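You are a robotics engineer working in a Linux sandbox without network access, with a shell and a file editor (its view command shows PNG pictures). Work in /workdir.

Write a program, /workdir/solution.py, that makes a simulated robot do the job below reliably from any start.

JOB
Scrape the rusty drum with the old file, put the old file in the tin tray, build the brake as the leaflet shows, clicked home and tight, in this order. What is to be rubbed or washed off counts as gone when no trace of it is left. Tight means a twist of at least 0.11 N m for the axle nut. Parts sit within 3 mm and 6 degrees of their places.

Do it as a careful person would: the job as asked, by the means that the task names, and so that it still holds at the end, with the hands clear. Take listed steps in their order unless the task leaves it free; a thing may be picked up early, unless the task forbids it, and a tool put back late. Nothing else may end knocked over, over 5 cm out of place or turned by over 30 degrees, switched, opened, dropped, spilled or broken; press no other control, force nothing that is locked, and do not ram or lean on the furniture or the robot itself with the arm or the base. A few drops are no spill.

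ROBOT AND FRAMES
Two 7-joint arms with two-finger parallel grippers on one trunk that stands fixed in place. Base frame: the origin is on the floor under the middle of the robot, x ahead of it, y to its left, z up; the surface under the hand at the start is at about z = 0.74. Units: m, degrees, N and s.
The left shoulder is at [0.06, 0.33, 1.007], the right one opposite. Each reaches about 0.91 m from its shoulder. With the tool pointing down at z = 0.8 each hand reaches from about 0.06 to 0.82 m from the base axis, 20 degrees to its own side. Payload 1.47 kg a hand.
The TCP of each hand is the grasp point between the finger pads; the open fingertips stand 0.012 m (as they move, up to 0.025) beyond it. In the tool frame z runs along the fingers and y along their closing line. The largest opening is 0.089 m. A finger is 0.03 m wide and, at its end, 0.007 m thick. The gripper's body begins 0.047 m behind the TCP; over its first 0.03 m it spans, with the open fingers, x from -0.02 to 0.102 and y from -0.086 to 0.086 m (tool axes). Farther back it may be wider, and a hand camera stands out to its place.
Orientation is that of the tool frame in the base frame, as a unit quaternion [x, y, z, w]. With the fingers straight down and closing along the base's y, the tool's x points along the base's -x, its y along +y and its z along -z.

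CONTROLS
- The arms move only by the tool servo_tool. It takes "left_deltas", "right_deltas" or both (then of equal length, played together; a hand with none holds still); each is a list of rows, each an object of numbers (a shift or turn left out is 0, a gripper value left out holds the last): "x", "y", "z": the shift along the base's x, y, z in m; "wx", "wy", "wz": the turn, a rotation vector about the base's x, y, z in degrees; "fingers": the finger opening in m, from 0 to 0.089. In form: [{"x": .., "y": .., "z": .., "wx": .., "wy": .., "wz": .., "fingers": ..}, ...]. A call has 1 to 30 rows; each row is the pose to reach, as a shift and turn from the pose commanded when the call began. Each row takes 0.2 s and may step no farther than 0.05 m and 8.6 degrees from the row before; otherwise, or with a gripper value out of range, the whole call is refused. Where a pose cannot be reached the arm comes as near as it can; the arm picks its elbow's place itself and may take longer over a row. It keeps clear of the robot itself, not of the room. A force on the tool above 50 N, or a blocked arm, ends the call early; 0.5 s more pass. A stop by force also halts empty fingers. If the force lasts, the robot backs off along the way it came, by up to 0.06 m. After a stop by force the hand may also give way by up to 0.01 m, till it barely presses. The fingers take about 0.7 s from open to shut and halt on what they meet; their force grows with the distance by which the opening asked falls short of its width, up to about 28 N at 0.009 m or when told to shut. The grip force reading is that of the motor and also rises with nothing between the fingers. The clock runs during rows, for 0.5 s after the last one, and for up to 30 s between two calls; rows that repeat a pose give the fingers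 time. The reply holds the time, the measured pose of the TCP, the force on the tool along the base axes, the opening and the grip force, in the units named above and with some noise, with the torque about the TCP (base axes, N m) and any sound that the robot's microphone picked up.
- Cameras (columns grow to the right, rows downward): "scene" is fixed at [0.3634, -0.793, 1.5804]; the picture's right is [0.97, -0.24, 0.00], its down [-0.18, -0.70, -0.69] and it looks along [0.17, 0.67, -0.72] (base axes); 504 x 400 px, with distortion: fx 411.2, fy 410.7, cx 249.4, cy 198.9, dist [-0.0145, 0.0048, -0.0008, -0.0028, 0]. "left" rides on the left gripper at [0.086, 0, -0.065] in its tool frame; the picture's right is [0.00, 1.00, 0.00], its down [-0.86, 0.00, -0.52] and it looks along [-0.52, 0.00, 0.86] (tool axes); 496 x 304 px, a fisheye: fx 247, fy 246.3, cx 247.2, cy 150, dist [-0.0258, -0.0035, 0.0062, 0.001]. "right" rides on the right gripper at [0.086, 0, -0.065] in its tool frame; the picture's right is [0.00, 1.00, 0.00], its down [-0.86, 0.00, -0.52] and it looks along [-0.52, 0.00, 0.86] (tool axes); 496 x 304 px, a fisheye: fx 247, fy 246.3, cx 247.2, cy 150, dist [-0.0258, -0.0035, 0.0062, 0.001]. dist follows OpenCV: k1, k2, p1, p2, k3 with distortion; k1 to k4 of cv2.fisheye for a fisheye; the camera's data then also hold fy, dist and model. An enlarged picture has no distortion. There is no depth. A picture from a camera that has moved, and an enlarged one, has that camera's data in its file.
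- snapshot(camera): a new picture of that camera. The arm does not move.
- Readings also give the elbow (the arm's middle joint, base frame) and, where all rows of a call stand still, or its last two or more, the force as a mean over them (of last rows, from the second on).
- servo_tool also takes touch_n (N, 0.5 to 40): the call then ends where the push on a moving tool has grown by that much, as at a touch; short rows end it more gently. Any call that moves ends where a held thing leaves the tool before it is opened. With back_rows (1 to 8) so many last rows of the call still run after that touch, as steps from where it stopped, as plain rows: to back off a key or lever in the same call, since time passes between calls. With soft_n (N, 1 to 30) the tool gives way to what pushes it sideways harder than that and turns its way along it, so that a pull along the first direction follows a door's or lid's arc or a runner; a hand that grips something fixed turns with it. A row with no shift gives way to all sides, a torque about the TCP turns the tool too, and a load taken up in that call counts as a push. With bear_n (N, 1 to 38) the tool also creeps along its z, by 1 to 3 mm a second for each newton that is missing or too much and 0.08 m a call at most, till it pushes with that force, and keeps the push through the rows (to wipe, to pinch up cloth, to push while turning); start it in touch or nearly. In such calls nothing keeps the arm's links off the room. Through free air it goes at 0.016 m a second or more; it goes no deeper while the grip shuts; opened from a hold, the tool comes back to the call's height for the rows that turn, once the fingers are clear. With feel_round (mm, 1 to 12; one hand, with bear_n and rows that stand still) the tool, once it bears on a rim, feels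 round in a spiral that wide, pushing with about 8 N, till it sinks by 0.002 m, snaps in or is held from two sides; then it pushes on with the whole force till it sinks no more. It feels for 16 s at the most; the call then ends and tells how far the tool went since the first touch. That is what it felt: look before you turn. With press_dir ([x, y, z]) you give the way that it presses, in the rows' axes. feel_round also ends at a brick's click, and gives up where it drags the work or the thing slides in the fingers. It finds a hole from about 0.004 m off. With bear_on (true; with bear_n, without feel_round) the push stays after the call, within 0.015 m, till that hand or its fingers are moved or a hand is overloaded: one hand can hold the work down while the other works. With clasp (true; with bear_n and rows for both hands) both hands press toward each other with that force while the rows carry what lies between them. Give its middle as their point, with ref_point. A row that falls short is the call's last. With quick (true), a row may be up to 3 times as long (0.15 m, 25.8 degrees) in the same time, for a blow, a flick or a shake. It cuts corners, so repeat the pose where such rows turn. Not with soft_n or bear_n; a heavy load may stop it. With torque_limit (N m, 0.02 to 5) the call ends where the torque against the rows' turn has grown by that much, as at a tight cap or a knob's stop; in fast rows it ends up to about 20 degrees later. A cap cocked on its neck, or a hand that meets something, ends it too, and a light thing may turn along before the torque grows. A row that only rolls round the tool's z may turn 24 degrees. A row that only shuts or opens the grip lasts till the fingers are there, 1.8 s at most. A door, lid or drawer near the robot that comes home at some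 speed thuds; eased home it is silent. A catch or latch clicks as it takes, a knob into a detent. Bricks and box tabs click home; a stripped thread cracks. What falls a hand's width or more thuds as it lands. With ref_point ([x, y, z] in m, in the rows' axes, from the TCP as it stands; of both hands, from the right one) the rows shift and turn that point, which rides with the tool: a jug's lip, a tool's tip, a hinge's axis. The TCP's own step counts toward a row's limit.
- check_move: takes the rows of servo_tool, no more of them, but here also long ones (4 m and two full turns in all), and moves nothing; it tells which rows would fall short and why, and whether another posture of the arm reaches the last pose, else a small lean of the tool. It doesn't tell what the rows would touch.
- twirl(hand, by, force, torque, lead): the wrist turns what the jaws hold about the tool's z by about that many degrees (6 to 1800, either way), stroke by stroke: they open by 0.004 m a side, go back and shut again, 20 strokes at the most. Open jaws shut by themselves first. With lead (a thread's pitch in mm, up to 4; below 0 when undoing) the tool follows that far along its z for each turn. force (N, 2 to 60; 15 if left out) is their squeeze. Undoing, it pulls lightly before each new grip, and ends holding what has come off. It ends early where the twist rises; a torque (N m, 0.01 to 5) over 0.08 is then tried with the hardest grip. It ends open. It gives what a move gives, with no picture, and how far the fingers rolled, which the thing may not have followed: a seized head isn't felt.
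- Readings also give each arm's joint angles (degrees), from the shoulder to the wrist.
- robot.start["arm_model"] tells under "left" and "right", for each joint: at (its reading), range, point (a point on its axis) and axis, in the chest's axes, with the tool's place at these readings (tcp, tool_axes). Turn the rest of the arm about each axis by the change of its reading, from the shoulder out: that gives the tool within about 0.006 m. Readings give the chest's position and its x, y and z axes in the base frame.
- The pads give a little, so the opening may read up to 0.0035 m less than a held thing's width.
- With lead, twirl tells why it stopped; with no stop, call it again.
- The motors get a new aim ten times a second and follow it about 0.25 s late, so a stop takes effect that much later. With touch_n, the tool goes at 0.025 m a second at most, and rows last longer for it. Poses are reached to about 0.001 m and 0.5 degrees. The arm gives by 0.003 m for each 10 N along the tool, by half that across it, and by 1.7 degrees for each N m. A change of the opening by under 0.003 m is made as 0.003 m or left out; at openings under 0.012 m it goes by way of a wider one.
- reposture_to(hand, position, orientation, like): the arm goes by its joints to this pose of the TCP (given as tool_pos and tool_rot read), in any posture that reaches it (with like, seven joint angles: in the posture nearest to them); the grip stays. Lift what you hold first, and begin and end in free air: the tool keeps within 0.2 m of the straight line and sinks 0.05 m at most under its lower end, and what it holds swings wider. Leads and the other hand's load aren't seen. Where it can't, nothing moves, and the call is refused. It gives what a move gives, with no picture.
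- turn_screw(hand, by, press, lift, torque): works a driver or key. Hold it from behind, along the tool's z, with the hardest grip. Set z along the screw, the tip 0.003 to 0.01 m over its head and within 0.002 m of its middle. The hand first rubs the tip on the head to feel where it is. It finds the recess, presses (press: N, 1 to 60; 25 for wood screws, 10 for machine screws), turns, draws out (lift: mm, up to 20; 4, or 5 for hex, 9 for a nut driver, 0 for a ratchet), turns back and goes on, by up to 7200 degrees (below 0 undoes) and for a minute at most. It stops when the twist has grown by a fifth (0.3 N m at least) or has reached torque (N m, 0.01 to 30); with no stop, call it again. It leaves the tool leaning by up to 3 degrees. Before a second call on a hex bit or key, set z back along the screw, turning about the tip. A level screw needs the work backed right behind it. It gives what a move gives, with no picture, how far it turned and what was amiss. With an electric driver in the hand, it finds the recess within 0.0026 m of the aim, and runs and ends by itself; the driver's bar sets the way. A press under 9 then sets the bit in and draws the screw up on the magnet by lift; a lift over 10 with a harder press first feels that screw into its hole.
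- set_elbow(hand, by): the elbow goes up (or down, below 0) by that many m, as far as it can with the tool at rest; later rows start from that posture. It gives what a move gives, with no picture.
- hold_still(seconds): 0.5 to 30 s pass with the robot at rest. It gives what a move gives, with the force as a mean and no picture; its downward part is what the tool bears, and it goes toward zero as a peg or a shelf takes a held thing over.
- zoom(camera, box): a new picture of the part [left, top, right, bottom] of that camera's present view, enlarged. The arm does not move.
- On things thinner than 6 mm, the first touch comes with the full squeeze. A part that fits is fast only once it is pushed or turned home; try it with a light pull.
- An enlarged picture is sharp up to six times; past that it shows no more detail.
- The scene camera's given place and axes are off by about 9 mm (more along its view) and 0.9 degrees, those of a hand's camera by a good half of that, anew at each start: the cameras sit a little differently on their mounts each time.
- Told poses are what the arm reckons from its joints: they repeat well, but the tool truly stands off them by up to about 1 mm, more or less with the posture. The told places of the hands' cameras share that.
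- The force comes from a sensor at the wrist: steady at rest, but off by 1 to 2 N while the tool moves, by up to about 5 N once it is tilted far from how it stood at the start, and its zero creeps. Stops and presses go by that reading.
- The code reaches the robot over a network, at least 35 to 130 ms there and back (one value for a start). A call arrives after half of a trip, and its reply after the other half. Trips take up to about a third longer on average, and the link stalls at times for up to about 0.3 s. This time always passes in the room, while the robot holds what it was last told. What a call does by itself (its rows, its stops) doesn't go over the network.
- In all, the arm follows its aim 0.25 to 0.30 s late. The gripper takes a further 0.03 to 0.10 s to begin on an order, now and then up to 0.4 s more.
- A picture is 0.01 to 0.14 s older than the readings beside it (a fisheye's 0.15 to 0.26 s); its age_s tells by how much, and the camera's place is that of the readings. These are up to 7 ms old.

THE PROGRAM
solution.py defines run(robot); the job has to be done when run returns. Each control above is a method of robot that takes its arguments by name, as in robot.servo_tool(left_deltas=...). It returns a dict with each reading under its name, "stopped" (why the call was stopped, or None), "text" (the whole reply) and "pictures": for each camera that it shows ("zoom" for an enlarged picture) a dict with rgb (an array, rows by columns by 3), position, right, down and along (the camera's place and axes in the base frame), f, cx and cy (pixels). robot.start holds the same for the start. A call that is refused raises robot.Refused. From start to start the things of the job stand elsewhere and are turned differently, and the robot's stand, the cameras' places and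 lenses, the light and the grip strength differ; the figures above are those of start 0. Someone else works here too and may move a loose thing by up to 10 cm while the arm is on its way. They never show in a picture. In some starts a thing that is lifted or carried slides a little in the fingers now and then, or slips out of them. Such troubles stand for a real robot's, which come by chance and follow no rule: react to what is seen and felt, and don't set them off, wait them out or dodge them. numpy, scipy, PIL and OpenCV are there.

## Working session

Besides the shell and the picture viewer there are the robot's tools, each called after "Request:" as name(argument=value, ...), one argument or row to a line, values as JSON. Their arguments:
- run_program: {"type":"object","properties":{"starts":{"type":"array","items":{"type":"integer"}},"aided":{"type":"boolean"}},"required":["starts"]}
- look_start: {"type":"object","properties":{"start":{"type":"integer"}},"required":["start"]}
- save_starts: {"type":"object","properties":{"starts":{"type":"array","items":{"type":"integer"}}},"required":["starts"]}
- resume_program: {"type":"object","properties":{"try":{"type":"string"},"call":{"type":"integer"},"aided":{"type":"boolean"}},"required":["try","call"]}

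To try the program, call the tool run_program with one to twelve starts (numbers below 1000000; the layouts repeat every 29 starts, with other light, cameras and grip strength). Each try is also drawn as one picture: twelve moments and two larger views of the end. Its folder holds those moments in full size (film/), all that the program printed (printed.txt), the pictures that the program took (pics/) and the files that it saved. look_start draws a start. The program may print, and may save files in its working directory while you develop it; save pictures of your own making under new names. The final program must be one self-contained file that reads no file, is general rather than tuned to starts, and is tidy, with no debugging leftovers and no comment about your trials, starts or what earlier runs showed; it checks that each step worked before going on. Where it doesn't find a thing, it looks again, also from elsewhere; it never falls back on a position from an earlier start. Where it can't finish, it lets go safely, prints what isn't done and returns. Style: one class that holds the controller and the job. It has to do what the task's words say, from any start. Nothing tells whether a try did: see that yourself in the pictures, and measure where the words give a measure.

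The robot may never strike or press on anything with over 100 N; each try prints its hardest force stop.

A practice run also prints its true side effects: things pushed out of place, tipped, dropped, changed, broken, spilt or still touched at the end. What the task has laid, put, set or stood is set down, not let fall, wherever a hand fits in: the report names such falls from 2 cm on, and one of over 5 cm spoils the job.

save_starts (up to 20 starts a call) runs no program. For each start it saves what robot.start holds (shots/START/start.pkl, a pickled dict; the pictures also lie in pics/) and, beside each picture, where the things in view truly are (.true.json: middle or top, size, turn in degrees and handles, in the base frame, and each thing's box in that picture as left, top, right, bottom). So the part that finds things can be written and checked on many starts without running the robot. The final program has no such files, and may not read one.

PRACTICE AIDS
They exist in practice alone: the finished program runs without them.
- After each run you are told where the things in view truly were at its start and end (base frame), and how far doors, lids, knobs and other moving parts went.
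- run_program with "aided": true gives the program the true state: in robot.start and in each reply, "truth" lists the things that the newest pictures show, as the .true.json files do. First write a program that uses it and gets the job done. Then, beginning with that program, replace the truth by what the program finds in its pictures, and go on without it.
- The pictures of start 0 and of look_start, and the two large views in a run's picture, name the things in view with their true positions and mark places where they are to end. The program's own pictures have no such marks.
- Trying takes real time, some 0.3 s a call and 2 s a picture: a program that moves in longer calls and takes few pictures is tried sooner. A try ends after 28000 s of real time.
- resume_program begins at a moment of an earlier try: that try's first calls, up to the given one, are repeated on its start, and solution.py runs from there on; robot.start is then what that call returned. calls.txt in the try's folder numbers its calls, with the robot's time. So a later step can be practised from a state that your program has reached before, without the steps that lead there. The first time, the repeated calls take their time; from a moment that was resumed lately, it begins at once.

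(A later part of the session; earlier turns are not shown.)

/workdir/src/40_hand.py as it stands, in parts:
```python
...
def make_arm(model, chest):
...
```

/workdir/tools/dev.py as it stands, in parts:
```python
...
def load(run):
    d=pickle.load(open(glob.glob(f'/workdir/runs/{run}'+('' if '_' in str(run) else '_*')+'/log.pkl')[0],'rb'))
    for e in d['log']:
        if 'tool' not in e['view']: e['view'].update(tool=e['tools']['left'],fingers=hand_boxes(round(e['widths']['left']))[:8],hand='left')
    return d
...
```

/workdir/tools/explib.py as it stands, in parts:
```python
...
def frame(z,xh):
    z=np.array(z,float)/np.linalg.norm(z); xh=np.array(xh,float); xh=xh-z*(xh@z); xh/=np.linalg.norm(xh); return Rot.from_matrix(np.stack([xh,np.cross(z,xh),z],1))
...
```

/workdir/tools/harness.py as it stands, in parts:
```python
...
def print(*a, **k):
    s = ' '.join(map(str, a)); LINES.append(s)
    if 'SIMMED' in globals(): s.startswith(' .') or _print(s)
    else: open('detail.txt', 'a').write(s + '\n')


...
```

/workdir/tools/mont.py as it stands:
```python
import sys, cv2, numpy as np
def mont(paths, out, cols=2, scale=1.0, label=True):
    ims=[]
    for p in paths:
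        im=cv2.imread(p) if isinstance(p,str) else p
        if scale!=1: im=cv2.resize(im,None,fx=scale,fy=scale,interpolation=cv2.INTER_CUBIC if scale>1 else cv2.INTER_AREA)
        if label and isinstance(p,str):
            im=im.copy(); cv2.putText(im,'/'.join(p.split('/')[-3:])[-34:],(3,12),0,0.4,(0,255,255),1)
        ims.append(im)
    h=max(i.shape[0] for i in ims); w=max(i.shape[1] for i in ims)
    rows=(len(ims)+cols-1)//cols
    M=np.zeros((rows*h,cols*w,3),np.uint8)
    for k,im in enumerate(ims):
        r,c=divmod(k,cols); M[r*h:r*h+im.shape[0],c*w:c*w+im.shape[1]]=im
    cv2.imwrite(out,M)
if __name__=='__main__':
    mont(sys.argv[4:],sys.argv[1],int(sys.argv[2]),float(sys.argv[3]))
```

Request:
run_program(
  starts=[1,2,12,13,5,10,14,15,0,3,16,17],
)

```text
start 1: the program ran to its end; ended at 1540 s after 701 calls; force stops 0; side effects: none; picture: runs/039_start1/film.png
truly, at the start (base frame, m): old file middle [0.397, 0.05, 0.752], turned -84.0 degrees; rusty drum middle [0.701, -0.163, 0.776], turned 14.0 degrees; tray top [0.458, -0.284, 0.744], turned -110.0 degrees; new brake shoe middle [0.519, 0.182, 0.755], turned 82.0 degrees; hold-down spring middle [0.41, 0.524, 0.747], turned 24.0 degrees; wheel bearing middle [0.837, 0.438, 0.746], turned 131.0 degrees; new brake shoe middle [0.753, 0.195, 0.755], turned 2.0 degrees; wheel bearing middle [0.573, 0.439, 0.758], turned -156.0 degrees; bearing spacer middle [0.724, 0.412, 0.772], turned 139.0 degrees; wheel cylinder middle [0.687, 0.3, 0.753], turned 21.0 degrees; return spring middle [0.546, 0.382, 0.757], turned 180.0 degrees; spring retainer middle [0.459, 0.39, 0.756], turned 99.0 degrees; return spring middle [0.37, 0.352, 0.745], turned -31.0 degrees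; spring retainer middle [0.359, 0.453, 0.744], turned 177.0 degrees; axle nut middle [0.812, 0.32, 0.746], turned -47.0 degrees; grease cap middle [0.643, 0.588, 0.758], turned -93.0 degrees
truly, at the end (base frame, m): old file middle [0.457, -0.287, 0.756], turned 70.0 degrees; rusty drum middle [0.613, 0.041, 0.839], turned -45.0 degrees; tray top [0.458, -0.284, 0.744], turned -110.0 degrees; new brake shoe middle [0.519, 0.182, 0.755], turned 82.0 degrees; hold-down spring middle [0.41, 0.524, 0.747], turned 24.0 degrees; wheel bearing middle [0.613, 0.04, 0.818], turned 94.0 degrees; new brake shoe middle [0.78, 0.122, 0.755], turned 2.0 degrees; wheel bearing middle [0.573, 0.439, 0.758], turned -156.0 degrees; bearing spacer middle [0.613, 0.04, 0.844], turned 105.0 degrees; wheel cylinder middle [0.687, 0.3, 0.753], turned 21.0 degrees; return spring middle [0.546, 0.382, 0.757], turned 180.0 degrees; spring retainer middle [0.459, 0.39, 0.756], turned 99.0 degrees; return spring middle [0.37, 0.352, 0.745], turned -31.0 degrees; spring retainer middle [0.359, 0.453, 0.744], turned 177.0 degrees; axle nut middle [0.812, 0.32, 0.746], turned -47.0 degrees; grease cap middle [0.643, 0.588, 0.758], turned -93.0 degrees
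MODE C
['== CHECKPOINT e call 693 t1528'] .#699 t1538 repos l [560.7  23.9 992.1] F [0.1 0.7 0. ] M [-9  0 -2] w89.0 g0 n0

start 2: the program ran to its end; ended at 1656 s after 811 calls; force stops 1, the hardest at 71 N; side effects: none; picture: runs/039_start2/film.png
truly, at the start (base frame, m): old file middle [0.319, -0.046, 0.752], turned 90.0 degrees; rusty drum middle [0.642, -0.411, 0.776], turned 126.0 degrees; tray top [0.414, -0.415, 0.744], turned -79.0 degrees; new brake shoe middle [0.341, 0.178, 0.755], turned -158.0 degrees; wheel bearing middle [0.836, 0.368, 0.746], turned -113.0 degrees; new brake shoe middle [0.615, 0.116, 0.755], turned -134.0 degrees; wheel bearing middle [0.468, 0.238, 0.758], turned -169.0 degrees; bearing spacer middle [0.477, 0.346, 0.772], turned -134.0 degrees; wheel cylinder middle [0.656, 0.352, 0.763], turned 2.0 degrees; return spring middle [0.463, 0.102, 0.745], turned -136.0 degrees; spring retainer middle [0.408, 0.446, 0.744], turned 113.0 degrees; return spring middle [0.34, 0.397, 0.745], turned -118.0 degrees; spring retainer middle [0.743, 0.096, 0.744], turned 94.0 degrees; axle nut middle [0.585, 0.319, 0.758], turned -44.0 degrees; grease cap middle [0.503, 0.462, 0.758], turned -14.0 degrees
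truly, at the end (base frame, m): old file middle [0.414, -0.409, 0.756], turned -79.0 degrees; rusty drum middle [0.564, -0.059, 0.84], turned -137.0 degrees; tray top [0.414, -0.415, 0.744], turned -79.0 degrees; new brake shoe middle [0.341, 0.178, 0.755], turned -158.0 degrees; wheel bearing middle [0.836, 0.368, 0.746], turned -113.0 degrees; new brake shoe middle [0.615, 0.116, 0.755], turned -134.0 degrees; hold-down spring middle [0.623, 0.241, 0.759], turned 128.0 degrees; wheel bearing middle [0.563, -0.06, 0.818], turned 174.0 degrees; bearing spacer middle [0.563, -0.06, 0.844], turned -177.0 degrees; wheel cylinder middle [0.656, 0.352, 0.763], turned 2.0 degrees; return spring middle [0.463, 0.102, 0.745], turned -136.0 degrees; spring retainer middle [0.408, 0.446, 0.744], turned 113.0 degrees; return spring middle [0.34, 0.397, 0.745], turned -118.0 degrees; spring retainer middle [0.743, 0.096, 0.744], turned 94.0 degrees; axle nut middle [0.585, 0.319, 0.758], turned -44.0 degrees; grease cap middle [0.503, 0.462, 0.758], turned -14.0 degrees
MODE C
Looking again: the file does not go into the tray
Looking again: the file does not go into the tray
Looking again: the hand was stopped on its way
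['== CHECKPOINT e call 805 t1647'] .#809 t1655 repos r [537.5 -11.4 992.7] F [-0.3 -0.9 -0.3] M [11 -5 -2] w89.0 g0 n0

start 12: the program did not end by itself; ended at 124 s after 71 calls; force stops 0; side effects: none; picture: runs/039_start12/film.png
truly, at the start (base frame, m): old file middle [0.315, 0.045, 0.752], turned -85.0 degrees; rusty drum middle [0.554, -0.203, 0.776], turned 11.0 degrees; tray top [0.348, -0.262, 0.744], turned -95.0 degrees; new brake shoe middle [0.39, 0.22, 0.755], turned -179.0 degrees; hold-down spring middle [0.422, 0.414, 0.759], turned 55.0 degrees; wheel bearing middle [0.728, 0.315, 0.746], turned 92.0 degrees; new brake shoe middle [0.659, 0.08, 0.755], turned 176.0 degrees; hold-down spring middle [0.503, 0.448, 0.759], turned 83.0 degrees; wheel bearing middle [0.619, 0.593, 0.746], turned 67.0 degrees; bearing spacer middle [0.549, 0.381, 0.772], turned 156.0 degrees; wheel cylinder middle [0.49, 0.577, 0.751], turned -164.0 degrees; return spring middle [0.341, 0.371, 0.757], turned 51.0 degrees; spring retainer middle [0.476, 0.224, 0.744], turned -145.0 degrees; return spring middle [0.439, 0.505, 0.757], turned -103.0 degrees; spring retainer middle [0.266, 0.308, 0.744], turned 166.0 degrees; axle nut middle [0.26, 0.389, 0.746], turned 113.0 degrees
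truly, at the end (base frame, m): old file middle [0.315, 0.045, 0.752], turned -85.0 degrees; rusty drum middle [0.554, -0.203, 0.776], turned 11.0 degrees; tray top [0.348, -0.262, 0.744], turned -95.0 degrees; new brake shoe middle [0.39, 0.22, 0.755], turned -179.0 degrees; hold-down spring middle [0.422, 0.414, 0.759], turned 55.0 degrees; wheel bearing middle [0.728, 0.315, 0.746], turned 92.0 degrees; new brake shoe middle [0.659, 0.08, 0.755], turned 176.0 degrees; hold-down spring middle [0.503, 0.448, 0.759], turned 83.0 degrees; wheel bearing middle [0.619, 0.593, 0.746], turned 67.0 degrees; bearing spacer middle [0.549, 0.381, 0.772], turned 156.0 degrees; wheel cylinder middle [0.49, 0.577, 0.751], turned -164.0 degrees; return spring middle [0.341, 0.371, 0.757], turned 51.0 degrees; spring retainer middle [0.476, 0.224, 0.744], turned -145.0 degrees; return spring middle [0.439, 0.505, 0.757], turned -103.0 degrees; spring retainer middle [0.266, 0.308, 0.744], turned 166.0 degrees; axle nut middle [0.26, 0.389, 0.746], turned 113.0 degrees

start 13: the program ran to its end; ended at 1603 s after 785 calls; force stops 0; side effects: none; picture: runs/039_start13/film.png
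truly, at the start (base frame, m): old file middle [0.443, -0.062, 0.752], turned -56.0 degrees; rusty drum middle [0.667, -0.373, 0.776], turned 30.0 degrees; tray top [0.421, -0.379, 0.744], turned -97.0 degrees; new brake shoe middle [0.538, 0.098, 0.755], turned -89.0 degrees; hold-down spring middle [0.405, 0.411, 0.747], turned 24.0 degrees; wheel bearing middle [0.713, 0.266, 0.758], turned 82.0 degrees; new brake shoe middle [0.718, 0.12, 0.755], turned 90.0 degrees; wheel bearing middle [0.78, 0.37, 0.752], turned 44.0 degrees; bearing spacer middle [0.66, 0.2, 0.76], turned 115.0 degrees; wheel cylinder middle [0.617, 0.454, 0.751], turned -178.0 degrees; return spring middle [0.506, 0.456, 0.745], turned -8.0 degrees; spring retainer middle [0.481, 0.339, 0.756], turned 41.0 degrees; return spring middle [0.51, 0.266, 0.757], turned 1.0 degrees; spring retainer middle [0.394, 0.257, 0.744], turned 162.0 degrees; axle nut middle [0.797, 0.462, 0.746], turned 104.0 degrees; grease cap middle [0.79, 0.202, 0.758], turned 176.0 degrees
truly, at the end (base frame, m): old file middle [0.423, -0.374, 0.756], turned -97.0 degrees; rusty drum middle [0.614, -0.06, 0.839], turned -45.0 degrees; tray top [0.421, -0.379, 0.744], turned -97.0 degrees; new brake shoe middle [0.538, 0.098, 0.755], turned -89.0 degrees; hold-down spring middle [0.405, 0.411, 0.747], turned 24.0 degrees; wheel bearing middle [0.713, 0.266, 0.758], turned 82.0 degrees; new brake shoe middle [0.718, 0.12, 0.755], turned 90.0 degrees; hold-down spring middle [0.6, 0.271, 0.759], turned -78.0 degrees; wheel bearing middle [0.613, -0.06, 0.818], turned 13.0 degrees; bearing spacer middle [0.613, -0.06, 0.844], turned 4.0 degrees; wheel cylinder middle [0.617, 0.454, 0.751], turned -178.0 degrees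; return spring middle [0.506, 0.456, 0.745], turned -8.0 degrees; spring retainer middle [0.481, 0.339, 0.756], turned 41.0 degrees; return spring middle [0.51, 0.266, 0.757], turned 1.0 degrees; spring retainer middle [0.394, 0.257, 0.744], turned 162.0 degrees; axle nut middle [0.797, 0.462, 0.746], turned 104.0 degrees
MODE C
Looking again: the file does not go into the tray
Looking again: the file does not go into the tray
['== CHECKPOINT e call 776 t1586'] .#783 t1601 repos l [554.7 -37.6 989.9] F [0.1 0.3 0.1] M [-3  2 -3] w88.9 g0 n0

start 5: the program ran to its end; ended at 576 s after 299 calls; force stops 0; side effects: none; picture: runs/039_start5/film.png
truly, at the start (base frame, m): old file middle [0.412, -0.131, 0.752], turned -81.0 degrees; rusty drum middle [0.644, -0.377, 0.776], turned -20.0 degrees; tray top [0.411, -0.459, 0.744], turned -97.0 degrees; new brake shoe middle [0.402, 0.119, 0.755], turned -146.0 degrees; hold-down spring middle [0.785, 0.366, 0.747], turned 120.0 degrees; wheel bearing middle [0.642, 0.478, 0.746], turned 153.0 degrees; new brake shoe middle [0.755, 0.016, 0.755], turned -154.0 degrees; hold-down spring middle [0.575, 0.407, 0.747], turned 118.0 degrees; wheel bearing middle [0.637, 0.336, 0.758], turned 167.0 degrees; bearing spacer middle [0.424, 0.279, 0.772], turned -117.0 degrees; wheel cylinder middle [0.603, 0.252, 0.763], turned -58.0 degrees; return spring middle [0.704, 0.206, 0.757], turned 13.0 degrees; spring retainer middle [0.368, 0.263, 0.744], turned -23.0 degrees; return spring middle [0.75, 0.278, 0.757], turned 179.0 degrees; spring retainer middle [0.48, 0.276, 0.756], turned -111.0 degrees; axle nut middle [0.695, 0.353, 0.758], turned 180.0 degrees
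truly, at the end (base frame, m): old file middle [0.412, -0.131, 0.752], turned -81.0 degrees; rusty drum middle [0.578, -0.517, 0.776], turned 39.0 degrees; tray top [0.411, -0.459, 0.744], turned -97.0 degrees; new brake shoe middle [0.402, 0.119, 0.755], turned -146.0 degrees; hold-down spring middle [0.785, 0.366, 0.747], turned 120.0 degrees; wheel bearing middle [0.642, 0.478, 0.746], turned 153.0 degrees; new brake shoe middle [0.755, 0.016, 0.755], turned -154.0 degrees; hold-down spring middle [0.575, 0.407, 0.747], turned 118.0 degrees; wheel bearing middle [0.613, -0.11, 0.818], turned 121.0 degrees; bearing spacer middle [0.613, -0.11, 0.844], turned -178.0 degrees; wheel cylinder middle [0.603, 0.252, 0.763], turned -58.0 degrees; return spring middle [0.704, 0.206, 0.757], turned 13.0 degrees; spring retainer middle [0.368, 0.263, 0.744], turned -23.0 degrees; return spring middle [0.75, 0.278, 0.757], turned 179.0 degrees; spring retainer middle [0.48, 0.276, 0.756], turned -111.0 degrees; axle nut middle [0.695, 0.353, 0.758], turned 180.0 degrees
MODE A
['== CHECKPOINT 11 call 299 t576'] e("there is no way to lift the drum")
<run_path>.Trouble: there is no way to lift the drum

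start 10: the simulator could not run this start; take another

start 14: the simulator could not run this start; take another

start 15: the simulator could not run this start; take another

start 0: the program ran to its end; ended at 2350 s after 1293 calls; force stops 0; side effects: none; picture: runs/039_start0/film.png
truly, at the start (base frame, m): old file middle [0.381, 0.027, 0.752], turned 93.0 degrees; rusty drum middle [0.646, -0.298, 0.776], turned -160.0 degrees; tray top [0.452, -0.317, 0.744], turned -91.0 degrees; new brake shoe middle [0.519, 0.121, 0.755], turned 91.0 degrees; hold-down spring middle [0.382, 0.384, 0.747], turned 152.0 degrees; wheel bearing middle [0.719, 0.141, 0.746], turned -75.0 degrees; new brake shoe middle [0.864, 0.411, 0.755], turned -9.0 degrees; wheel bearing middle [0.748, 0.273, 0.758], turned 2.0 degrees; bearing spacer middle [0.554, 0.305, 0.772], turned 59.0 degrees; wheel cylinder middle [0.383, 0.226, 0.751], turned -105.0 degrees; return spring middle [0.625, 0.371, 0.757], turned 177.0 degrees; spring retainer middle [0.818, 0.184, 0.744], turned 71.0 degrees; return spring middle [0.607, 0.473, 0.751], turned 124.0 degrees; axle nut middle [0.701, 0.071, 0.746], turned 26.0 degrees; grease cap middle [0.541, 0.197, 0.764], turned 92.0 degrees; tin tray middle [0.452, -0.317, 0.75], turned -91.0 degrees
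truly, at the end (base frame, m): old file middle [0.381, 0.027, 0.752], turned 93.0 degrees; rusty drum middle [0.613, -0.061, 0.839], turned 131.0 degrees; tray top [0.437, -0.317, 0.744], turned -94.0 degrees; new brake shoe middle [0.613, -0.002, 0.815], turned 90.0 degrees; hold-down spring middle [0.612, 0.008, 0.823], turned 50.0 degrees; wheel bearing middle [0.613, -0.06, 0.87], turned -93.0 degrees; new brake shoe middle [0.614, -0.117, 0.815], turned -89.0 degrees; wheel bearing middle [0.613, -0.06, 0.818], turned -105.0 degrees; bearing spacer middle [0.613, -0.06, 0.844], turned 28.0 degrees; wheel cylinder middle [0.679, -0.06, 0.814], turned 90.0 degrees; return spring middle [0.653, -0.06, 0.817], turned -90.0 degrees; return spring middle [0.573, -0.06, 0.817], turned 90.0 degrees; axle nut middle [0.613, -0.06, 0.882], turned -90.0 degrees; grease cap middle [0.613, -0.06, 0.882], turned 120.0 degrees; tin tray middle [0.437, -0.317, 0.75], turned -94.0 degrees; leaflet middle [0.951, -0.16, 0.873], turned -84.0 degrees
MODE E
Looking again: a thing slipped out of the fingers
Looking again: a thing slipped out of the fingers
['== CHECKPOINT e call 1286 t2340'] .#1291 t2349 repos r [ 595.1 -110.5  993. ] F [ 0.7 -0.1 -1.1] M [ 6 10  2] w88.8 g0 n0

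start 3: the program ran to its end; ended at 1048 s after 615 calls; force stops 0; side effects: none; picture: runs/039_start3/film.png
truly, at the start (base frame, m): old file middle [0.419, -0.082, 0.752], turned -91.0 degrees; rusty drum middle [0.641, -0.351, 0.776], turned -70.0 degrees; tray top [0.396, -0.396, 0.744], turned -86.0 degrees; new brake shoe middle [0.53, 0.115, 0.755], turned 101.0 degrees; hold-down spring middle [0.699, 0.461, 0.747], turned 116.0 degrees; wheel bearing middle [0.545, 0.471, 0.746], turned 101.0 degrees; new brake shoe middle [0.711, 0.093, 0.755], turned 90.0 degrees; wheel bearing middle [0.762, 0.014, 0.746], turned -173.0 degrees; bearing spacer middle [0.65, 0.309, 0.772], turned -116.0 degrees; wheel cylinder middle [0.549, 0.281, 0.763], turned -135.0 degrees; return spring middle [0.381, 0.233, 0.745], turned 48.0 degrees; spring retainer middle [0.629, 0.474, 0.744], turned 156.0 degrees; return spring middle [0.688, 0.378, 0.757], turned -3.0 degrees; spring retainer middle [0.605, 0.227, 0.756], turned -26.0 degrees; axle nut middle [0.507, 0.207, 0.746], turned 14.0 degrees; grease cap middle [0.684, 0.243, 0.77], turned -84.0 degrees
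truly, at the end (base frame, m): old file middle [0.419, -0.082, 0.752], turned -91.0 degrees; rusty drum middle [0.594, -0.467, 0.776], turned 43.0 degrees; tray top [0.396, -0.396, 0.744], turned -86.0 degrees; new brake shoe middle [0.613, -0.002, 0.815], turned 90.0 degrees; hold-down spring middle [0.614, 0.01, 0.823], turned 11.0 degrees; wheel bearing middle [0.545, 0.471, 0.746], turned 101.0 degrees; new brake shoe middle [0.613, -0.118, 0.815], turned -91.0 degrees; wheel bearing middle [0.762, 0.014, 0.746], turned -173.0 degrees; bearing spacer middle [0.65, 0.309, 0.772], turned -116.0 degrees; wheel cylinder middle [0.679, -0.06, 0.814], turned 90.0 degrees; return spring middle [0.573, -0.06, 0.817], turned 90.0 degrees; spring retainer middle [0.629, 0.474, 0.744], turned 156.0 degrees; return spring middle [0.653, -0.06, 0.817], turned 90.0 degrees; spring retainer middle [0.605, 0.227, 0.756], turned -26.0 degrees; axle nut middle [0.507, 0.207, 0.746], turned 14.0 degrees; grease cap middle [0.684, 0.243, 0.77], turned -84.0 degrees
MODE E
['== CHECKPOINT 6 call 615 t1048'] e " + thing["kind"] + " cannot be reached")
<run_path>.Trouble: the coil cannot be reached

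start 16: the simulator could not run this start; take another

start 17: the program ran to its end; ended at 1936 s after 1032 calls; force stops 1, the hardest at 105 N; side effects: none; picture: runs/039_start17/film.png
truly, at the start (base frame, m): old file middle [0.363, 0.046, 0.752], turned -114.0 degrees; rusty drum middle [0.576, -0.287, 0.776], turned 38.0 degrees; tray top [0.337, -0.294, 0.744], turned -77.0 degrees; new brake shoe middle [0.319, 0.239, 0.755], turned 115.0 degrees; hold-down spring middle [0.444, 0.389, 0.759], turned 15.0 degrees; wheel bearing middle [0.669, 0.598, 0.746], turned 89.0 degrees; new brake shoe middle [0.538, 0.195, 0.755], turned 96.0 degrees; hold-down spring middle [0.347, 0.528, 0.759], turned 112.0 degrees; wheel bearing middle [0.536, 0.355, 0.758], turned -124.0 degrees; bearing spacer middle [0.466, 0.579, 0.76], turned -48.0 degrees; wheel cylinder middle [0.704, 0.341, 0.751], turned -95.0 degrees; return spring middle [0.302, 0.428, 0.745], turned -98.0 degrees; spring retainer middle [0.62, 0.339, 0.756], turned -9.0 degrees; return spring middle [0.527, 0.482, 0.757], turned 130.0 degrees; spring retainer middle [0.252, 0.481, 0.744], turned -161.0 degrees; axle nut middle [0.37, 0.395, 0.758], turned -109.0 degrees
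truly, at the end (base frame, m): old file middle [0.363, 0.046, 0.752], turned -114.0 degrees; rusty drum middle [0.514, 0.04, 0.839], turned -44.0 degrees; tray top [0.337, -0.294, 0.744], turned -77.0 degrees; new brake shoe middle [0.513, -0.017, 0.815], turned -90.0 degrees; wheel bearing middle [0.513, 0.04, 0.818], turned 32.0 degrees; new brake shoe middle [0.513, 0.098, 0.815], turned 90.0 degrees; hold-down spring middle [0.513, -0.028, 0.823], turned -53.0 degrees; wheel bearing middle [0.513, 0.04, 0.871], turned -153.0 degrees; bearing spacer middle [0.513, 0.04, 0.844], turned -107.0 degrees; wheel cylinder middle [0.579, 0.04, 0.814], turned 90.0 degrees; return spring middle [0.473, 0.04, 0.817], turned 89.0 degrees; return spring middle [0.553, 0.04, 0.817], turned 90.0 degrees; spring retainer middle [0.513, -0.029, 0.835], turned 86.0 degrees; axle nut middle [0.513, 0.04, 0.883], turned -147.0 degrees; grease cap middle [0.513, 0.04, 0.882], turned 93.0 degrees; tin tray middle [0.337, -0.294, 0.75], turned -77.0 degrees
MODE E
Looking again: the hand was stopped on its way
['== CHECKPOINT e call 1025 t1926'] .#1030 t1934 repos l [461.3  28.9 993.6] F [-1.2 -0.1 -0.5] M [ 10 -17   0] w88.7 g0 n0
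```

```bash
cd /workdir; tail -3 runs/039_start12/printed.txt | cut -c1-300; grep -n "stopped on its way" -B12 runs/039_start17/detail.txt | cut -c1-260; echo; grep -n "stopped on its way" -B12 runs/039_start2/detail.txt | cut -c1-260; free -m
```

```text
360-#460 t884   press 20  left off [ 0.6 -0.5 -0.7] [0. 0. 0.] F [-4.8  3.8 22.1] w 0.0
361- .#461 t885 servo l [554.6  40.1 850.8] F [-1.2  1.7 11.3] M [ 1 -7  3] w0.0 g22 n3 
362- .#462 t887 servo l [554.6  40.1 850.8] F [ 1.4 -1.2  4.9] M [-2 -9  4] w0.0 g22 n3 
363- .#463 t888 servo l [554.6  40.  850.8] F [ 0.6 -0.4  2.5] M [ -8 -11   3] w0.0 g23 n3 
364- .#464 t889 servo l [552.3  41.4 866.6] F [-0.2  0.5 -0.9] M [-4 -1  3] w0.0 g22 n1 
365-   poked spring True
366-== CHECKPOINT 4 call 464 t889
367- .#465 t895 servo l [553.1  41.1 956.8] F [-0.4  0.4 -0.6] M [-3 -4  2] w0.0 g22 n3 
368- .#466 t897 repos l [ 339.   480.9 1067.8] F [-0.4  0.7 -0.4] M [-6 -4  2] w0.0 g21 n0 
369- .#467 t898 servo r [ 339.2 -481.5 1066.5] F [ 0.3 -0.5  0.7] M [8 7 0] w18.7 g0 n1 
370-   #468 repos: stopped (right hand): the force on the tool passed its limit at 105 N (the readings are from after the stop)
371- .#468 t901 repos r [498.3  25.3 874.3] F [ 1.5 -7.2  3.7] M [ 10   3 -14] w22.7 g3 n0 
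372:Looking again: the hand was stopped on its way

397- .#591 t1290 servo r [ 575.3 -277.9  892.6] F [-0.2 -0.6  1. ] M [ 8  5 -3] w9.6 g28 n1 
398-#591 t1290 grabbed right off [ 0.   0.3 -0.1] [-0.  -0.2 -0. ] F [-0.2 -0.6  1. ] w 9.6
399- .#592 t1291 servo l [ 506.8 -297.3  839.5] F [-0.9 -0.2 -0.8] M [ -1 -13   8] w23.0 g0 n1 
400- .#593 t1293 servo l [ 434.9 -261.3  879.3] F [-0.3 -0.6 -0.7] M [ 1 -8 10] w23.0 g0 n7 
401- .#594 t1300 servo r [ 603.7 -520.   832.8] F [ -0.5  -0.4 -13.6] M [ -1 -12   2] w9.6 g28 n30 
402- .#595 t1301 servo r [ 604.9 -528.   819.1] F [-2.4  2.8 -5.5] M [ 2  1 -7] w9.6 g27 n4 
403- .#596 t1303 servo r [ 605.3 -528.3  820. ] F [-0.1 -1.   0.1] M [10 -1 -8] w23.0 g0 n1 
404-   #597 servo: right hand out of reach, approached as far as the arm can: row 4 (row 4: the arm is stretched; short by 0.01 m and 0.0 degrees)
405- .#597 t1305 servo r [ 614.8 -553.   852.8] F [-0.4 -0.9  0.1] M [ 8 -4 -8] w23.0 g0 n4 
406- .#598 t1306 servo l [ 434.5 -261.2  920.9] F [-0.7 -0.4 -0.9] M [ -2 -13   8] w23.0 g0 n2 
407-   #599 repos: stopped (left hand): the force on the tool passed its limit at 71 N (the readings are from after the stop)
408- .#599 t1308 repos l [560.7 -74.3 906.1] F [ 1.  -4.8 -3. ] M [-13 -19  -2] w23.7 g1 n0 
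409:Looking again: the hand was stopped on its way
               total        used        free      shared  buff/cache   available
Mem:            3984         330        3628          13         253        3654
Swap:              0           0           0
```

View /workdir/runs/039_start17/film.png

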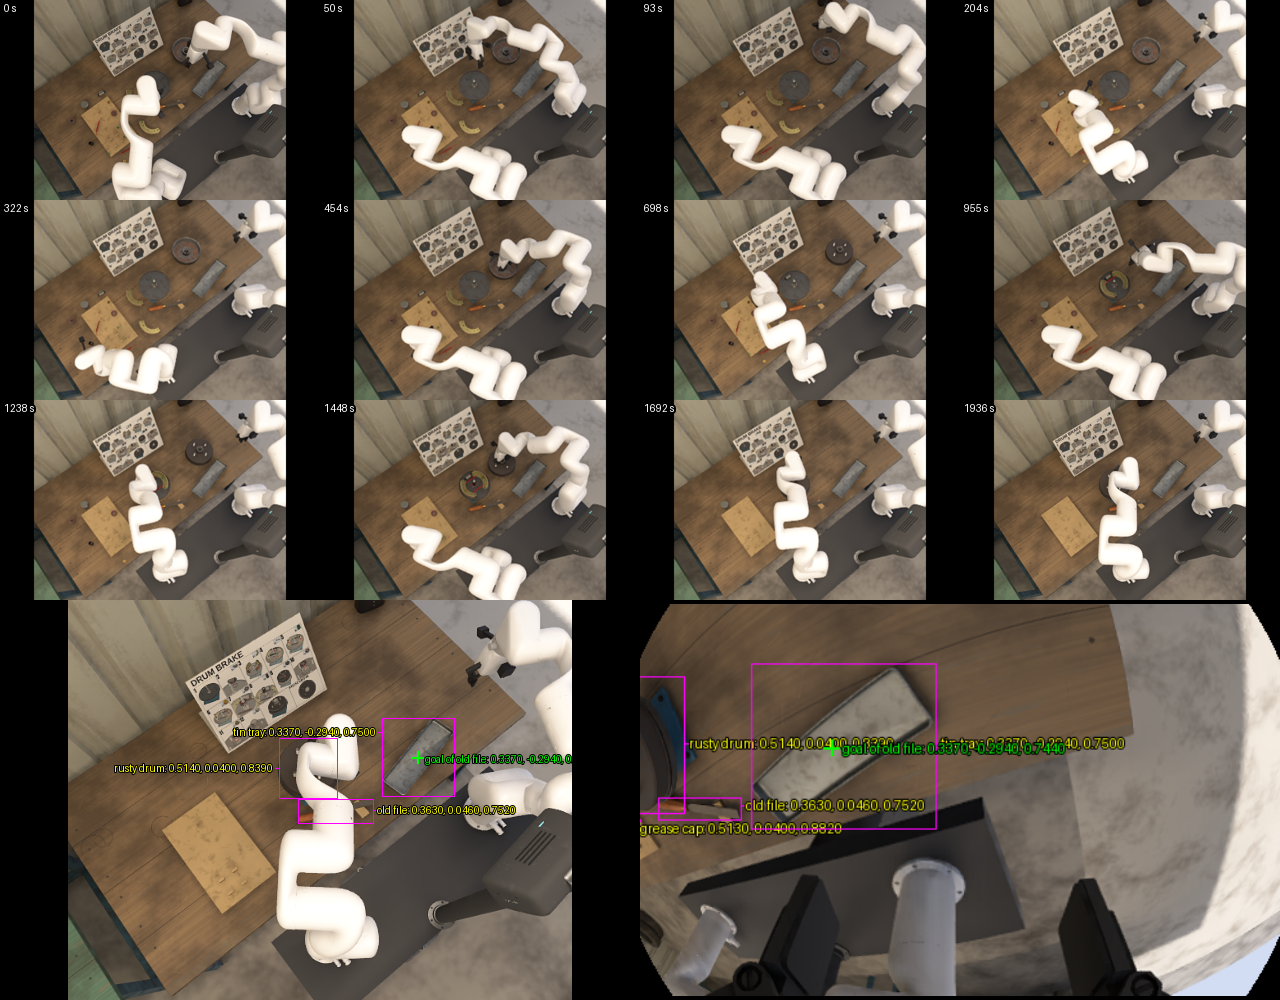

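```bash
cd /workdir && ls runs/039_start17 | head; sed -n '466,470p' runs/039_start17/calls.txt | cut -c1-600; sed -n '597,601p' runs/039_start2/calls.txt | cut -c1-600;  sed -n '/^def make_arm/,/^def file_grip/p' src/40_hand.py | head -120; cat tools/dev.py | head -50
```

```text
calls.txt
detail.txt
film
film.png
log.pkl
pics
printed.txt
solution.py
466 905.6 s servo_tool
467 907.0 s servo_tool
468 908.2 s servo_tool
469 911.1 s reposture_to
470 912.7 s servo_tool
597 1304.9 s servo_tool
598 1306.2 s servo_tool
599 1308.3 s reposture_to
600 1310.0 s hold_still
601 1312.0 s servo_tool
def make_arm(model, chest):
    axes, points = unit(model["axis"]) @ chest[:3, :3].T, apply(chest, 1000 * np.array(model["point"]))
    twists = np.zeros((7, 4, 4))
    twists[:, :3, :3] = np.cross(axes[:, None], -np.eye(3))
    twists[:, :3, 3] = np.cross(points, axes)
    tool = chest @ frame(model["tool_axes"][2], model["tool_axes"][0], 1000 * np.array(model["tcp"]))
    return dict(at=np.array(model["at"]), range=np.array(model["range"]), axes=axes, points=points,
                twists=twists, squares=twists @ twists, tool=tool, shoulder=points[1])


def forward(arm, joints):
    """The tool's pose and each joint's axis and place at these joint angles."""
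    t = np.radians(joints - arm["at"])[:, None, None]
    links = np.eye(4) + np.sin(t) * arm["twists"] + (1 - np.cos(t)) * arm["squares"]
    for i in range(1, 7):
        links[i] = links[i - 1] @ links[i]
    axes = np.einsum("ijk,ik->ij", links[:, :3, :3], arm["axes"])
    points = np.einsum("ijk,ik->ij", links[:, :3, :3], arm["points"]) + links[:, :3, 3]
    return links[6] @ arm["tool"], axes, points


def wrist_turn(arm, tools):
    """How far the camera's side is turned from pointing away from the shoulder."""
    x, z = tools[..., :3, 0], tools[..., :3, 2]
    level = x + x[..., 2:] / np.maximum(1 - z[..., 2:], 1e-6) * (z - Z)
    return wrap(heading(level) - heading(tools[..., :3, 3] - 247 * z - arm["shoulder"]))


def strain(arm, tools):
    """A quick measure of how awkward poses are for the arm; infinite out of its reach."""
    z = tools[..., :3, 2]
    wrist = tools[..., :3, 3] - 247 * z - arm["shoulder"]
    stretch = norm(wrist - 76 * unit(wrist - z * (wrist * z).sum(-1, keepdims=True)))
    lean = angle(z, -Z)
    cost = (lean / 40) ** 2 + (np.maximum(stretch - 605, 0) / 30) ** 2 + (np.maximum(280 - stretch, 0) / 60) ** 2
    cost += (wrist_turn(arm, tools) / 170) ** 4
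    return np.where((stretch < 644) & (stretch > 170) & (lean < 100), cost, np.inf)


def posture(arm, tool, margin=10):
    """Joint angles with the elbow up that reach the pose, well within their ranges, or None."""
    if not np.isfinite(strain(arm, tool)):
        return None
    facing = heading(tool[:3, 3] - 247 * tool[:3, 2] - arm["shoulder"])
    joints = np.array([np.sign(arm["axes"][0, 2]) * facing, 15, 0, 85, 0, 70,
                       np.sign(arm["axes"][6, 2]) * wrist_turn(arm, tool)])
    for i in range(28):
        now, axes, points = forward(arm, joints)
        miss = np.r_[(tool[:3, 3] - now[:3, 3]) / 300, cv2.Rodrigues(tool[:3, :3] @ now[:3, :3].T)[0][:, 0]]
        if i > 12 and norm(miss) < 1e-3:
            joints[6] = wrap(joints[6])
            inside = (joints > arm["range"][:, 0] + margin) & (joints < arm["range"][:, 1] - margin)
            return joints if inside.all() else None
        slopes = np.vstack([np.cross(axes, now[:3, 3] - points).T / 300, axes.T])
        back = slopes.T @ np.linalg.inv(slopes @ slopes.T + 5e-4 * np.eye(6))
        relax = -0.5 * np.radians(joints) * [0, 0, 1, 0, 1, 0, 0] * (i < 10)
        step = np.degrees(back @ (miss - slopes @ relax) + relax)
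        joints = joints + step * min(1, 25 / (np.abs(step).max() + 1e-9))
    return None


def between(a, b, step=45, swing=8):
    """Poses on the straight way from a to b, the last being b."""
    way, spin = b[:3, 3] - a[:3, 3], twist(a, b)
    count = max(1, int(np.ceil(max(norm(way) / step, norm(spin) / swing))))
    return [placed(turn(spin * k) @ a, a[:3, 3] + way * k) for k in np.arange(1, count + 1) / count]


def lifted(pose, height):
    return shift(height * Z) @ pose


# ---------------------------------------------------------------- grasps

LONG = ("shoe", "spring", "file")


def symmetries(kind):
    """The turns that leave a part looking the same."""
    step = dict(nut=60, cylinder=180, spring=180, shoe=360, file=360).get(kind, 15)
    flips = (0,) if kind in ("nut", "cap", "cylinder", "spring") else (0, 180)
    return np.array([turn(flip * X, 15 * Z * (kind == "shoe")) @ turn(spin * Z)
                     for flip in flips for spin in range(0, 360, step)])


def pinches(kind):
    """Where a part can be pinched: frame (y along the closing line), width, pad contact (x, z) and its worth."""
    down = downward(0)

    def upright(low, high):
        return grid([0], spaced(low, high, 0.7))

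    if kind == "shoe":
        return [(turn(a * Z) @ shift(85.4, 0, 23.5) @ downward(side), 7.3,
                 grid(1.49 * np.sign(side) * (spaced(-61, 61, 1.3) - a), spaced(-6, 6, 1)))
                for a in (-56, -52, -45, -30, -15, 0, 15, 30, 45, 52, 56) for side in (90, -90)]
    if kind == "spring":
        return [(turn(a * Y) @ shift(0, y, 0) @ downward(90), 9.6, grid(spaced(-35, 35, 2) - y, (-1, 0, 1)))
                for a in np.arange(0, 360, 7.5) for y in (0, -20, 20, -30, 30) + (-10, 10) * int(a == 0)]
    if kind == "file":
        return [(turn(roll * X) @ shift(x, 0, 0) @ downward(side), width,
                 grid(spaced(*ends, 2) - x, (-1.5, 0, 1.5)) * [np.cos(np.radians(side)), 1])
                for places, rolls, width, ends in (((12, 27, 42, 60), [0], 20, (-5, 125)),
                                                   ((-67, -90), (0, 45, 90, 135), 24, (-118, -51)))
                for x, roll, side in grid(places, rolls, (0, 180))]
    if kind == "cylinder":
        return [(down, 54, grid(spaced(-2.5, 2.5, 1), spaced(-2.5, 2.5, 1)))]
    width, contact = dict(bearing=(40, upright(-5, 5)), spacer=(24, upright(-20, 20)), coil=(13.3, upright(-6.5, 6.5)),
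                          retainer=(16, upright(-4, 4)), cap=(51.5, upright(-14, 18)),
                          nut=(19, grid(spaced(-5, 5, 1), spaced(-6, 3.4, 0.7))))[kind]
    return [(down, width, contact)] + [(down, 25.4, upright(3.6, 6))] * (kind == "nut")


def make_grasps(kind, shape):
    """Tool poses in the part's axes that hold it well, with their costs, and its width in the fingers."""
    tools, costs, widths = [], [], []
    reach, slack = dict(spacer=20, cap=18).get(kind, 6), dict(shoe=5).get(kind, 1.6)
    for base, width, contact in pinches(kind):
        tip = fingertip(width)
        contact = np.c_[contact[:, 0], 0 * contact[:, 0], contact[:, 1]]
import sys, glob, pickle, time, json
import numpy as np, cv2
from scipy.spatial.transform import Rotation
np.set_printoptions(precision=2,suppress=True,linewidth=170)
exec(compile(''.join(open(f).read() for f in sorted(glob.glob('/workdir/src/[0-8]*.py'))),'SRC','exec'))
sys.path.insert(0,'/workdir/tools')
from mont import mont
import geo
def asview(p):
    T=np.eye(4); T[:3,:3]=geo.axes(p); T[:3,3]=np.array(p['position'])*1e3
    return dict(rgb=p['rgb'],pose=T,f=p['f'],c=np.array([p['cx'],p['cy']]),tool=shift(0,0,9000),fingers=hand_boxes(89)[:8])
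def overlay(view,items,scale=1.5,gamma=0.75):
    a=cv2.resize(np.ascontiguousarray(view['rgb'][...,::-1]),None,fx=scale,fy=scale,interpolation=cv2.INTER_CUBIC); a=(255*(a/255.)**gamma).astype(np.uint8)
    for k,(shape,pose) in enumerate(items):
        e=showing(shape,pose,view)
        for u,v in (project(view,apply(pose,e[:,:3]))+0.5)*scale-0.5:
            cv2.circle(a,(int(u*16),int(v*16)),18,[(0,255,0),(255,0,255),(255,255,0)][k%3],-1,cv2.LINE_AA,4)
    return a
def load(run):
    d=pickle.load(open(glob.glob(f'/workdir/runs/{run}'+('' if '_' in str(run) else '_*')+'/log.pkl')[0],'rb'))
    for e in d['log']:
        if 'tool' not in e['view']: e['view'].update(tool=e['tools']['left'],fingers=hand_boxes(round(e['widths']['left']))[:8],hand='left')
    return d
def ray(v,px): return v['pose'][:3,3], unit(v['pose'][:3,:3]@np.r_[(np.array(px,float)-v['c'])/v['f'],1])
def tri(*obs):
    A=np.zeros((3,3)); b=np.zeros(3); rs=[ray(v,p) for v,p in obs]
    for o,d in rs: M=np.eye(3)-np.outer(d,d); A+=M; b+=M@o
    p=np.linalg.solve(A,b); return p,[round(float(norm(np.cross(p-o,d))),2) for o,d in rs]
def onz(v,px,z):
    o,d=ray(v,px); return o+d*(z-o[2])/d[2]
def ortho(v,pose,half,res=0.1,z=0):
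    "view resampled on the pose's z plane; picture right = pose y reversed, up = pose x"
    a=np.arange(-half,half,res); g=grid(-a,-a,[z]).reshape(len(a),len(a),3)
    return sample(v['rgb'],project(v,apply(pose,g))).astype(np.uint8)
def save(ims,cols,name='a',gamma=0.75):
    h=max(a.shape[0] for a in ims); w=max(a.shape[1] for a in ims); out=np.zeros((h*-(-len(ims)//cols),w*cols,3),np.uint8)
    for k,a in enumerate(ims): out[k//cols*h:k//cols*h+a.shape[0],k%cols*w:k%cols*w+a.shape[1]]=a
    cv2.imwrite(f'/workdir/view/{name}.png',(255*(out/255.)**gamma).astype(np.uint8)); print(out.shape)
DATA={6:'027_start6',9:'027_start9',**{s:'028_start%d'%s for s in (0,1,2,3,4,5,7,8,10)}}
KIND={'axle nut':'nut','bearing spacer':'spacer','grease cap':'cap','hold-down spring':'coil','new brake shoe':'shoe','return spring':'spring','spring retainer':'retainer','wheel bearing':'bearing','wheel cylinder':'cylinder','old file':'file','rusty drum':'drum','tin tray':'tray'}
def data(s):
    "logged views of a data run with calibrated cameras"
    d=load(DATA[s]); cal=pickle.load(open('/workdir/cal.pkl','rb'))[s]
    for e in d['log']:
        v=e['view']; h=v['hand']; v['tool']=shift(cal['left'][1][:3,3]-cal[h][1][:3,3])@v['tool']; v['pose']=v['tool']@cal[h][0]
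    d['plate']=cal['left'][1]; d['table']=d['plate'][2,3]-60; d['of']=lambda tag,h=None:[e['view'] for e in d['log'] if e['tag']==tag and h in(None,e['view']['hand'])]
    return d
```

```bash
cd /workdir && cat > m32.py <<'EOF'
exec(open('tools/dev.py').read())
st=pickle.load(open('shots/2/start.pkl','rb'))
chest = frame(st["chest axes"][2], st["chest axes"][0],1000*np.array(st["chest position"]))
arm={h:make_arm(st['arm_model'][h],chest) for h in ('left','right')}
d=load('039_start2')
for e in d['log']:
    if 580<e['n']<602: print(e['n'],e['tag'],e['view']['hand'],e['tools']['left'][:3].round(2).tolist())
EOF
python3 m32.py; grep -n "#58[5-9]\|#59[0-3]" runs/039_start2/detail.txt | cut -c1-200; cat tools/sim.py | head -80
```

```text
588 glance drum right [[-0.27, -0.54, 0.8, 506.7], [-0.9, -0.15, -0.4, -297.0], [0.33, -0.83, -0.45, 838.1]]
392: .#585 t1280 repos r [ 575.6 -238.  1179.1] F [ 0.1 -0.7  0.8] M [13 -1 -5] w24.0 g0 n0 
393: .#586 t1283 servo r [ 575.1 -238.3  914.1] F [-0.2 -0.7  0.6] M [ 9 -3 -1] w24.0 g0 n10 
395: .#589 t1286 servo r [ 578.3 -247.3  909.1] F [ 0.1 -0.9  0.5] M [11  0 -5] w24.0 g0 n2 
396: .#590 t1288 servo r [ 575.2 -278.   892.6] F [ 0.1 -1.   0.7] M [13  1 -6] w24.0 g0 n2 {'touch_n': 4}
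397: .#591 t1290 servo r [ 575.3 -277.9  892.6] F [-0.2 -0.6  1. ] M [ 8  5 -3] w9.6 g28 n1 
398:#591 t1290 grabbed right off [ 0.   0.3 -0.1] [-0.  -0.2 -0. ] F [-0.2 -0.6  1. ] w 9.6
399: .#592 t1291 servo l [ 506.8 -297.3  839.5] F [-0.9 -0.2 -0.8] M [ -1 -13   8] w23.0 g0 n1 
400: .#593 t1293 servo l [ 434.9 -261.3  879.3] F [-0.3 -0.6 -0.7] M [ 1 -8 10] w23.0 g0 n7 
"kinematic stand-in for the robot: catches coding and planning errors before a real try"
import sys, os, pickle, numpy as np
from scipy.spatial.transform import Rotation
g={'__name__':'sol','SIMMED':1}; exec(compile(open('/workdir/solution.py').read(),'/workdir/solution.py','exec'),g); globals().update({k:v for k,v in g.items() if not k.startswith('__')})
class Sim:
    class Refused(Exception): pass
    def __init__(s,n):
        s.start=pickle.load(open(f'/workdir/shots/{n}/start.pkl','rb')); s.st={k:v for k,v in s.start.items() if k not in('pictures','arm_model')}; s.st['text']=''
        sys.path.insert(0,'/workdir/tools'); from truth import truth; s.start['truth']=s.st['truth']=truth(n)
        s.arm={h:make_arm(s.start['arm_model'][h],shift(0,0,1007)) for h in('left','right')}
    def get(s,h):
        T=shift(1000*np.array(s.st[h+'_tool_pos'])); T[:3,:3]=Rotation.from_quat(s.st[h+'_tool_rot']).as_matrix(); return T
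    def put(s,h,T):
        s.st[h+'_tool_pos']=(T[:3,3]/1000).tolist(); s.st[h+'_tool_rot']=Rotation.from_matrix(T[:3,:3]).as_quat().tolist(); q=posture(s.arm[h],T,0)
        if q is None: print('SIM: unreachable',h,T[:3,3])
        else: s.st[h+'_joint angles']=q.tolist()
    def servo_tool(s,**kw):
        for h in s.arm:
            rows=kw.get(h+'_deltas')
            if rows:
                assert len(rows)<=30; T=s.get(h); last=T
                for r in rows:
                    N=placed(turn([r.get(k,0) for k in('wx','wy','wz')])@T,T[:3,3]+1000*np.array([r.get(k,0) for k in 'xyz']))
                    assert norm((N-last)[:3,3])<50 and norm(twist(last,N))<8.6,'row too long'; last=N
                    if 'fingers' in r: s.st[h+'_grip_width']=r['fingers']
                s.put(h,last); s.st['time']+=0.2*len(rows)+0.5
        return dict(s.st)
    def reposture_to(s,hand,position,orientation,like):
        T=shift(1000*np.array(position)); T[:3,:3]=Rotation.from_quat(orientation).as_matrix(); s.put(hand,T); s.st['time']+=3; return dict(s.st)
    def hold_still(s,seconds): s.st['time']+=seconds; return dict(s.st)
    def twirl(s,**kw): return dict(s.st)
    def check_move(s,**kw): return dict(s.st)
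    def zoom(s,camera,box): return dict(pictures=dict(zoom=dict(rgb=np.zeros((496,496,3),np.uint8),f=800,cx=248,cy=248)))

N=int(sys.argv[1]) if len(sys.argv)>1 else 0
KIND={'axle nut':'nut','bearing spacer':'spacer','grease cap':'cap','hold-down spring':'coil','new brake shoe':'shoe','return spring':'spring','spring retainer':'retainer','wheel bearing':'bearing','wheel cylinder':'cylinder','old file':'file','rusty drum':'drum','tin tray':'tray','tray':'tray'}
PL=pickle.load(open('/workdir/plates.pkl','rb'))
def find_plate(j):
    rng=np.random.default_rng(N); j.plate=shift(*PL[N][0],800); j.table=740.
    j.things=[dict(kind='plate',pose=j.plate,fixed=True),dict(kind='block',pose=j.on_bench(-196,-59),fixed=True),dict(kind='board',pose=j.on_bench(-20,385),fixed=True),dict(kind='leaflet',pose=j.on_bench(*PL[N][1][:2])@turn(PL[N][1][2]*Z))]
    j.board=j.things[2]['pose']
    for t in j.robot.truth:
        k=KIND.get(t['name'])
        if not k: continue
        c=1000*np.array(t.get('centre',t.get('top'))); R=turn(t['yaw']*Z); up=c[2]-j.ground(c[None])[0]
        if k=='drum': R=R@turn(45*Z)@turn(180*X)
        if k in('spring','cylinder'): R=R@turn(90*Z)@turn((rng.choice([90,-90]) if k=='spring' else 0 if up>12.5 and rng.random()<.7 else rng.choice([86,-86,150]))*Y)
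        if k in('nut','cap') and 'ODD' in os.environ: R=R@turn(rng.choice([0,180])*X)
        if k=='spacer' and up<15 or k=='coil' and 'ODD' in os.environ and rng.random()<.5 or k=='cap' and up>22: R=R@turn(90*Y)
        sk=apply(R,j.shapes[k]['skin']); lo,hi=j.shapes[k]['skin'].min(0),j.shapes[k]['skin'].max(0)
        p=c-apply(R,(lo+hi)/2); p[2]=(j.ground(c[None])[0] if k not in('file','drum','tray','shoe') else 740)-sk[:,2].min(); j.things.append(dict(kind=k,pose=placed(R,p)))
    for k in j.missing(): j.things.append(dict(kind=k,pose=j.on_bench(rng.uniform(0,100),rng.uniform(540,600),-j.shapes[k]['skin'][:,2].min())))
BrakeJob.find_plate=find_plate; BrakeJob.survey=lambda j:None
BrakeJob.check_carried=lambda j,d:None
BrakeJob.glance=lambda j,h,t,*a,**k:(t['pose'],0.9)
def examine(j,t,*a):
    n=len(j.views(j.ball(t)[0],max(42,j.ball(t)[1]+14)))
    if n<2: print('SIM: few views',t['kind'],n)
    return True
BrakeJob.examine=examine
def examine_big(j,k,r,s):
    n=len(j.views(j.ball(j.all(k)[0])[0],r,2,30,'right'))
    if n<2: print('SIM: few views',k,n)
    return j.all(k)[0]
BrakeJob.examine_big=examine_big
BrakeJob.rusty_sectors=lambda j,d:print('rust views',len(j.views(apply(d['pose'],41.5*Z),95,3,22,'right'))) or []
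W=[0]
def pre(name,f):
    old=getattr(BrakeJob,name)
    def new(j,*a,**k): f(j,*a,**k); return old(j,*a,**k)
    setattr(BrakeJob,name,new)
pre('close_on',lambda j,h,t,*a:W.__setitem__(0,j.grasps(t['kind'])['width'])); pre('grab',lambda j,h,d,g,w,*a:W.__setitem__(0,w)); pre('poke',lambda j,*a:W.__setitem__(0,0))
_f=BrakeJob.fingers; BrakeJob.fingers=lambda j,h,o:_f(j,h,o or W[0])
def press(j,h,f,*a,**k): j.clicks+=f>=20
BrakeJob.press=press; _s=Sim.twirl; Sim.twirl=lambda s,**k:dict(s.st,stopped="torque")
_m=BrakeJob.move; BrakeJob.move=lambda j,h,goal,*a,**k:_m(j,h,lifted(goal,14) if k.get('touch_n')==2 and j.load[h] and j.load[h]['kind']=='file' else goal,*a,**k)
_t=BrakeJob.travel
def travel(j,hand,goal,detour=True):
    try: return _t(j,hand,goal,detour)
    except Trouble:
```

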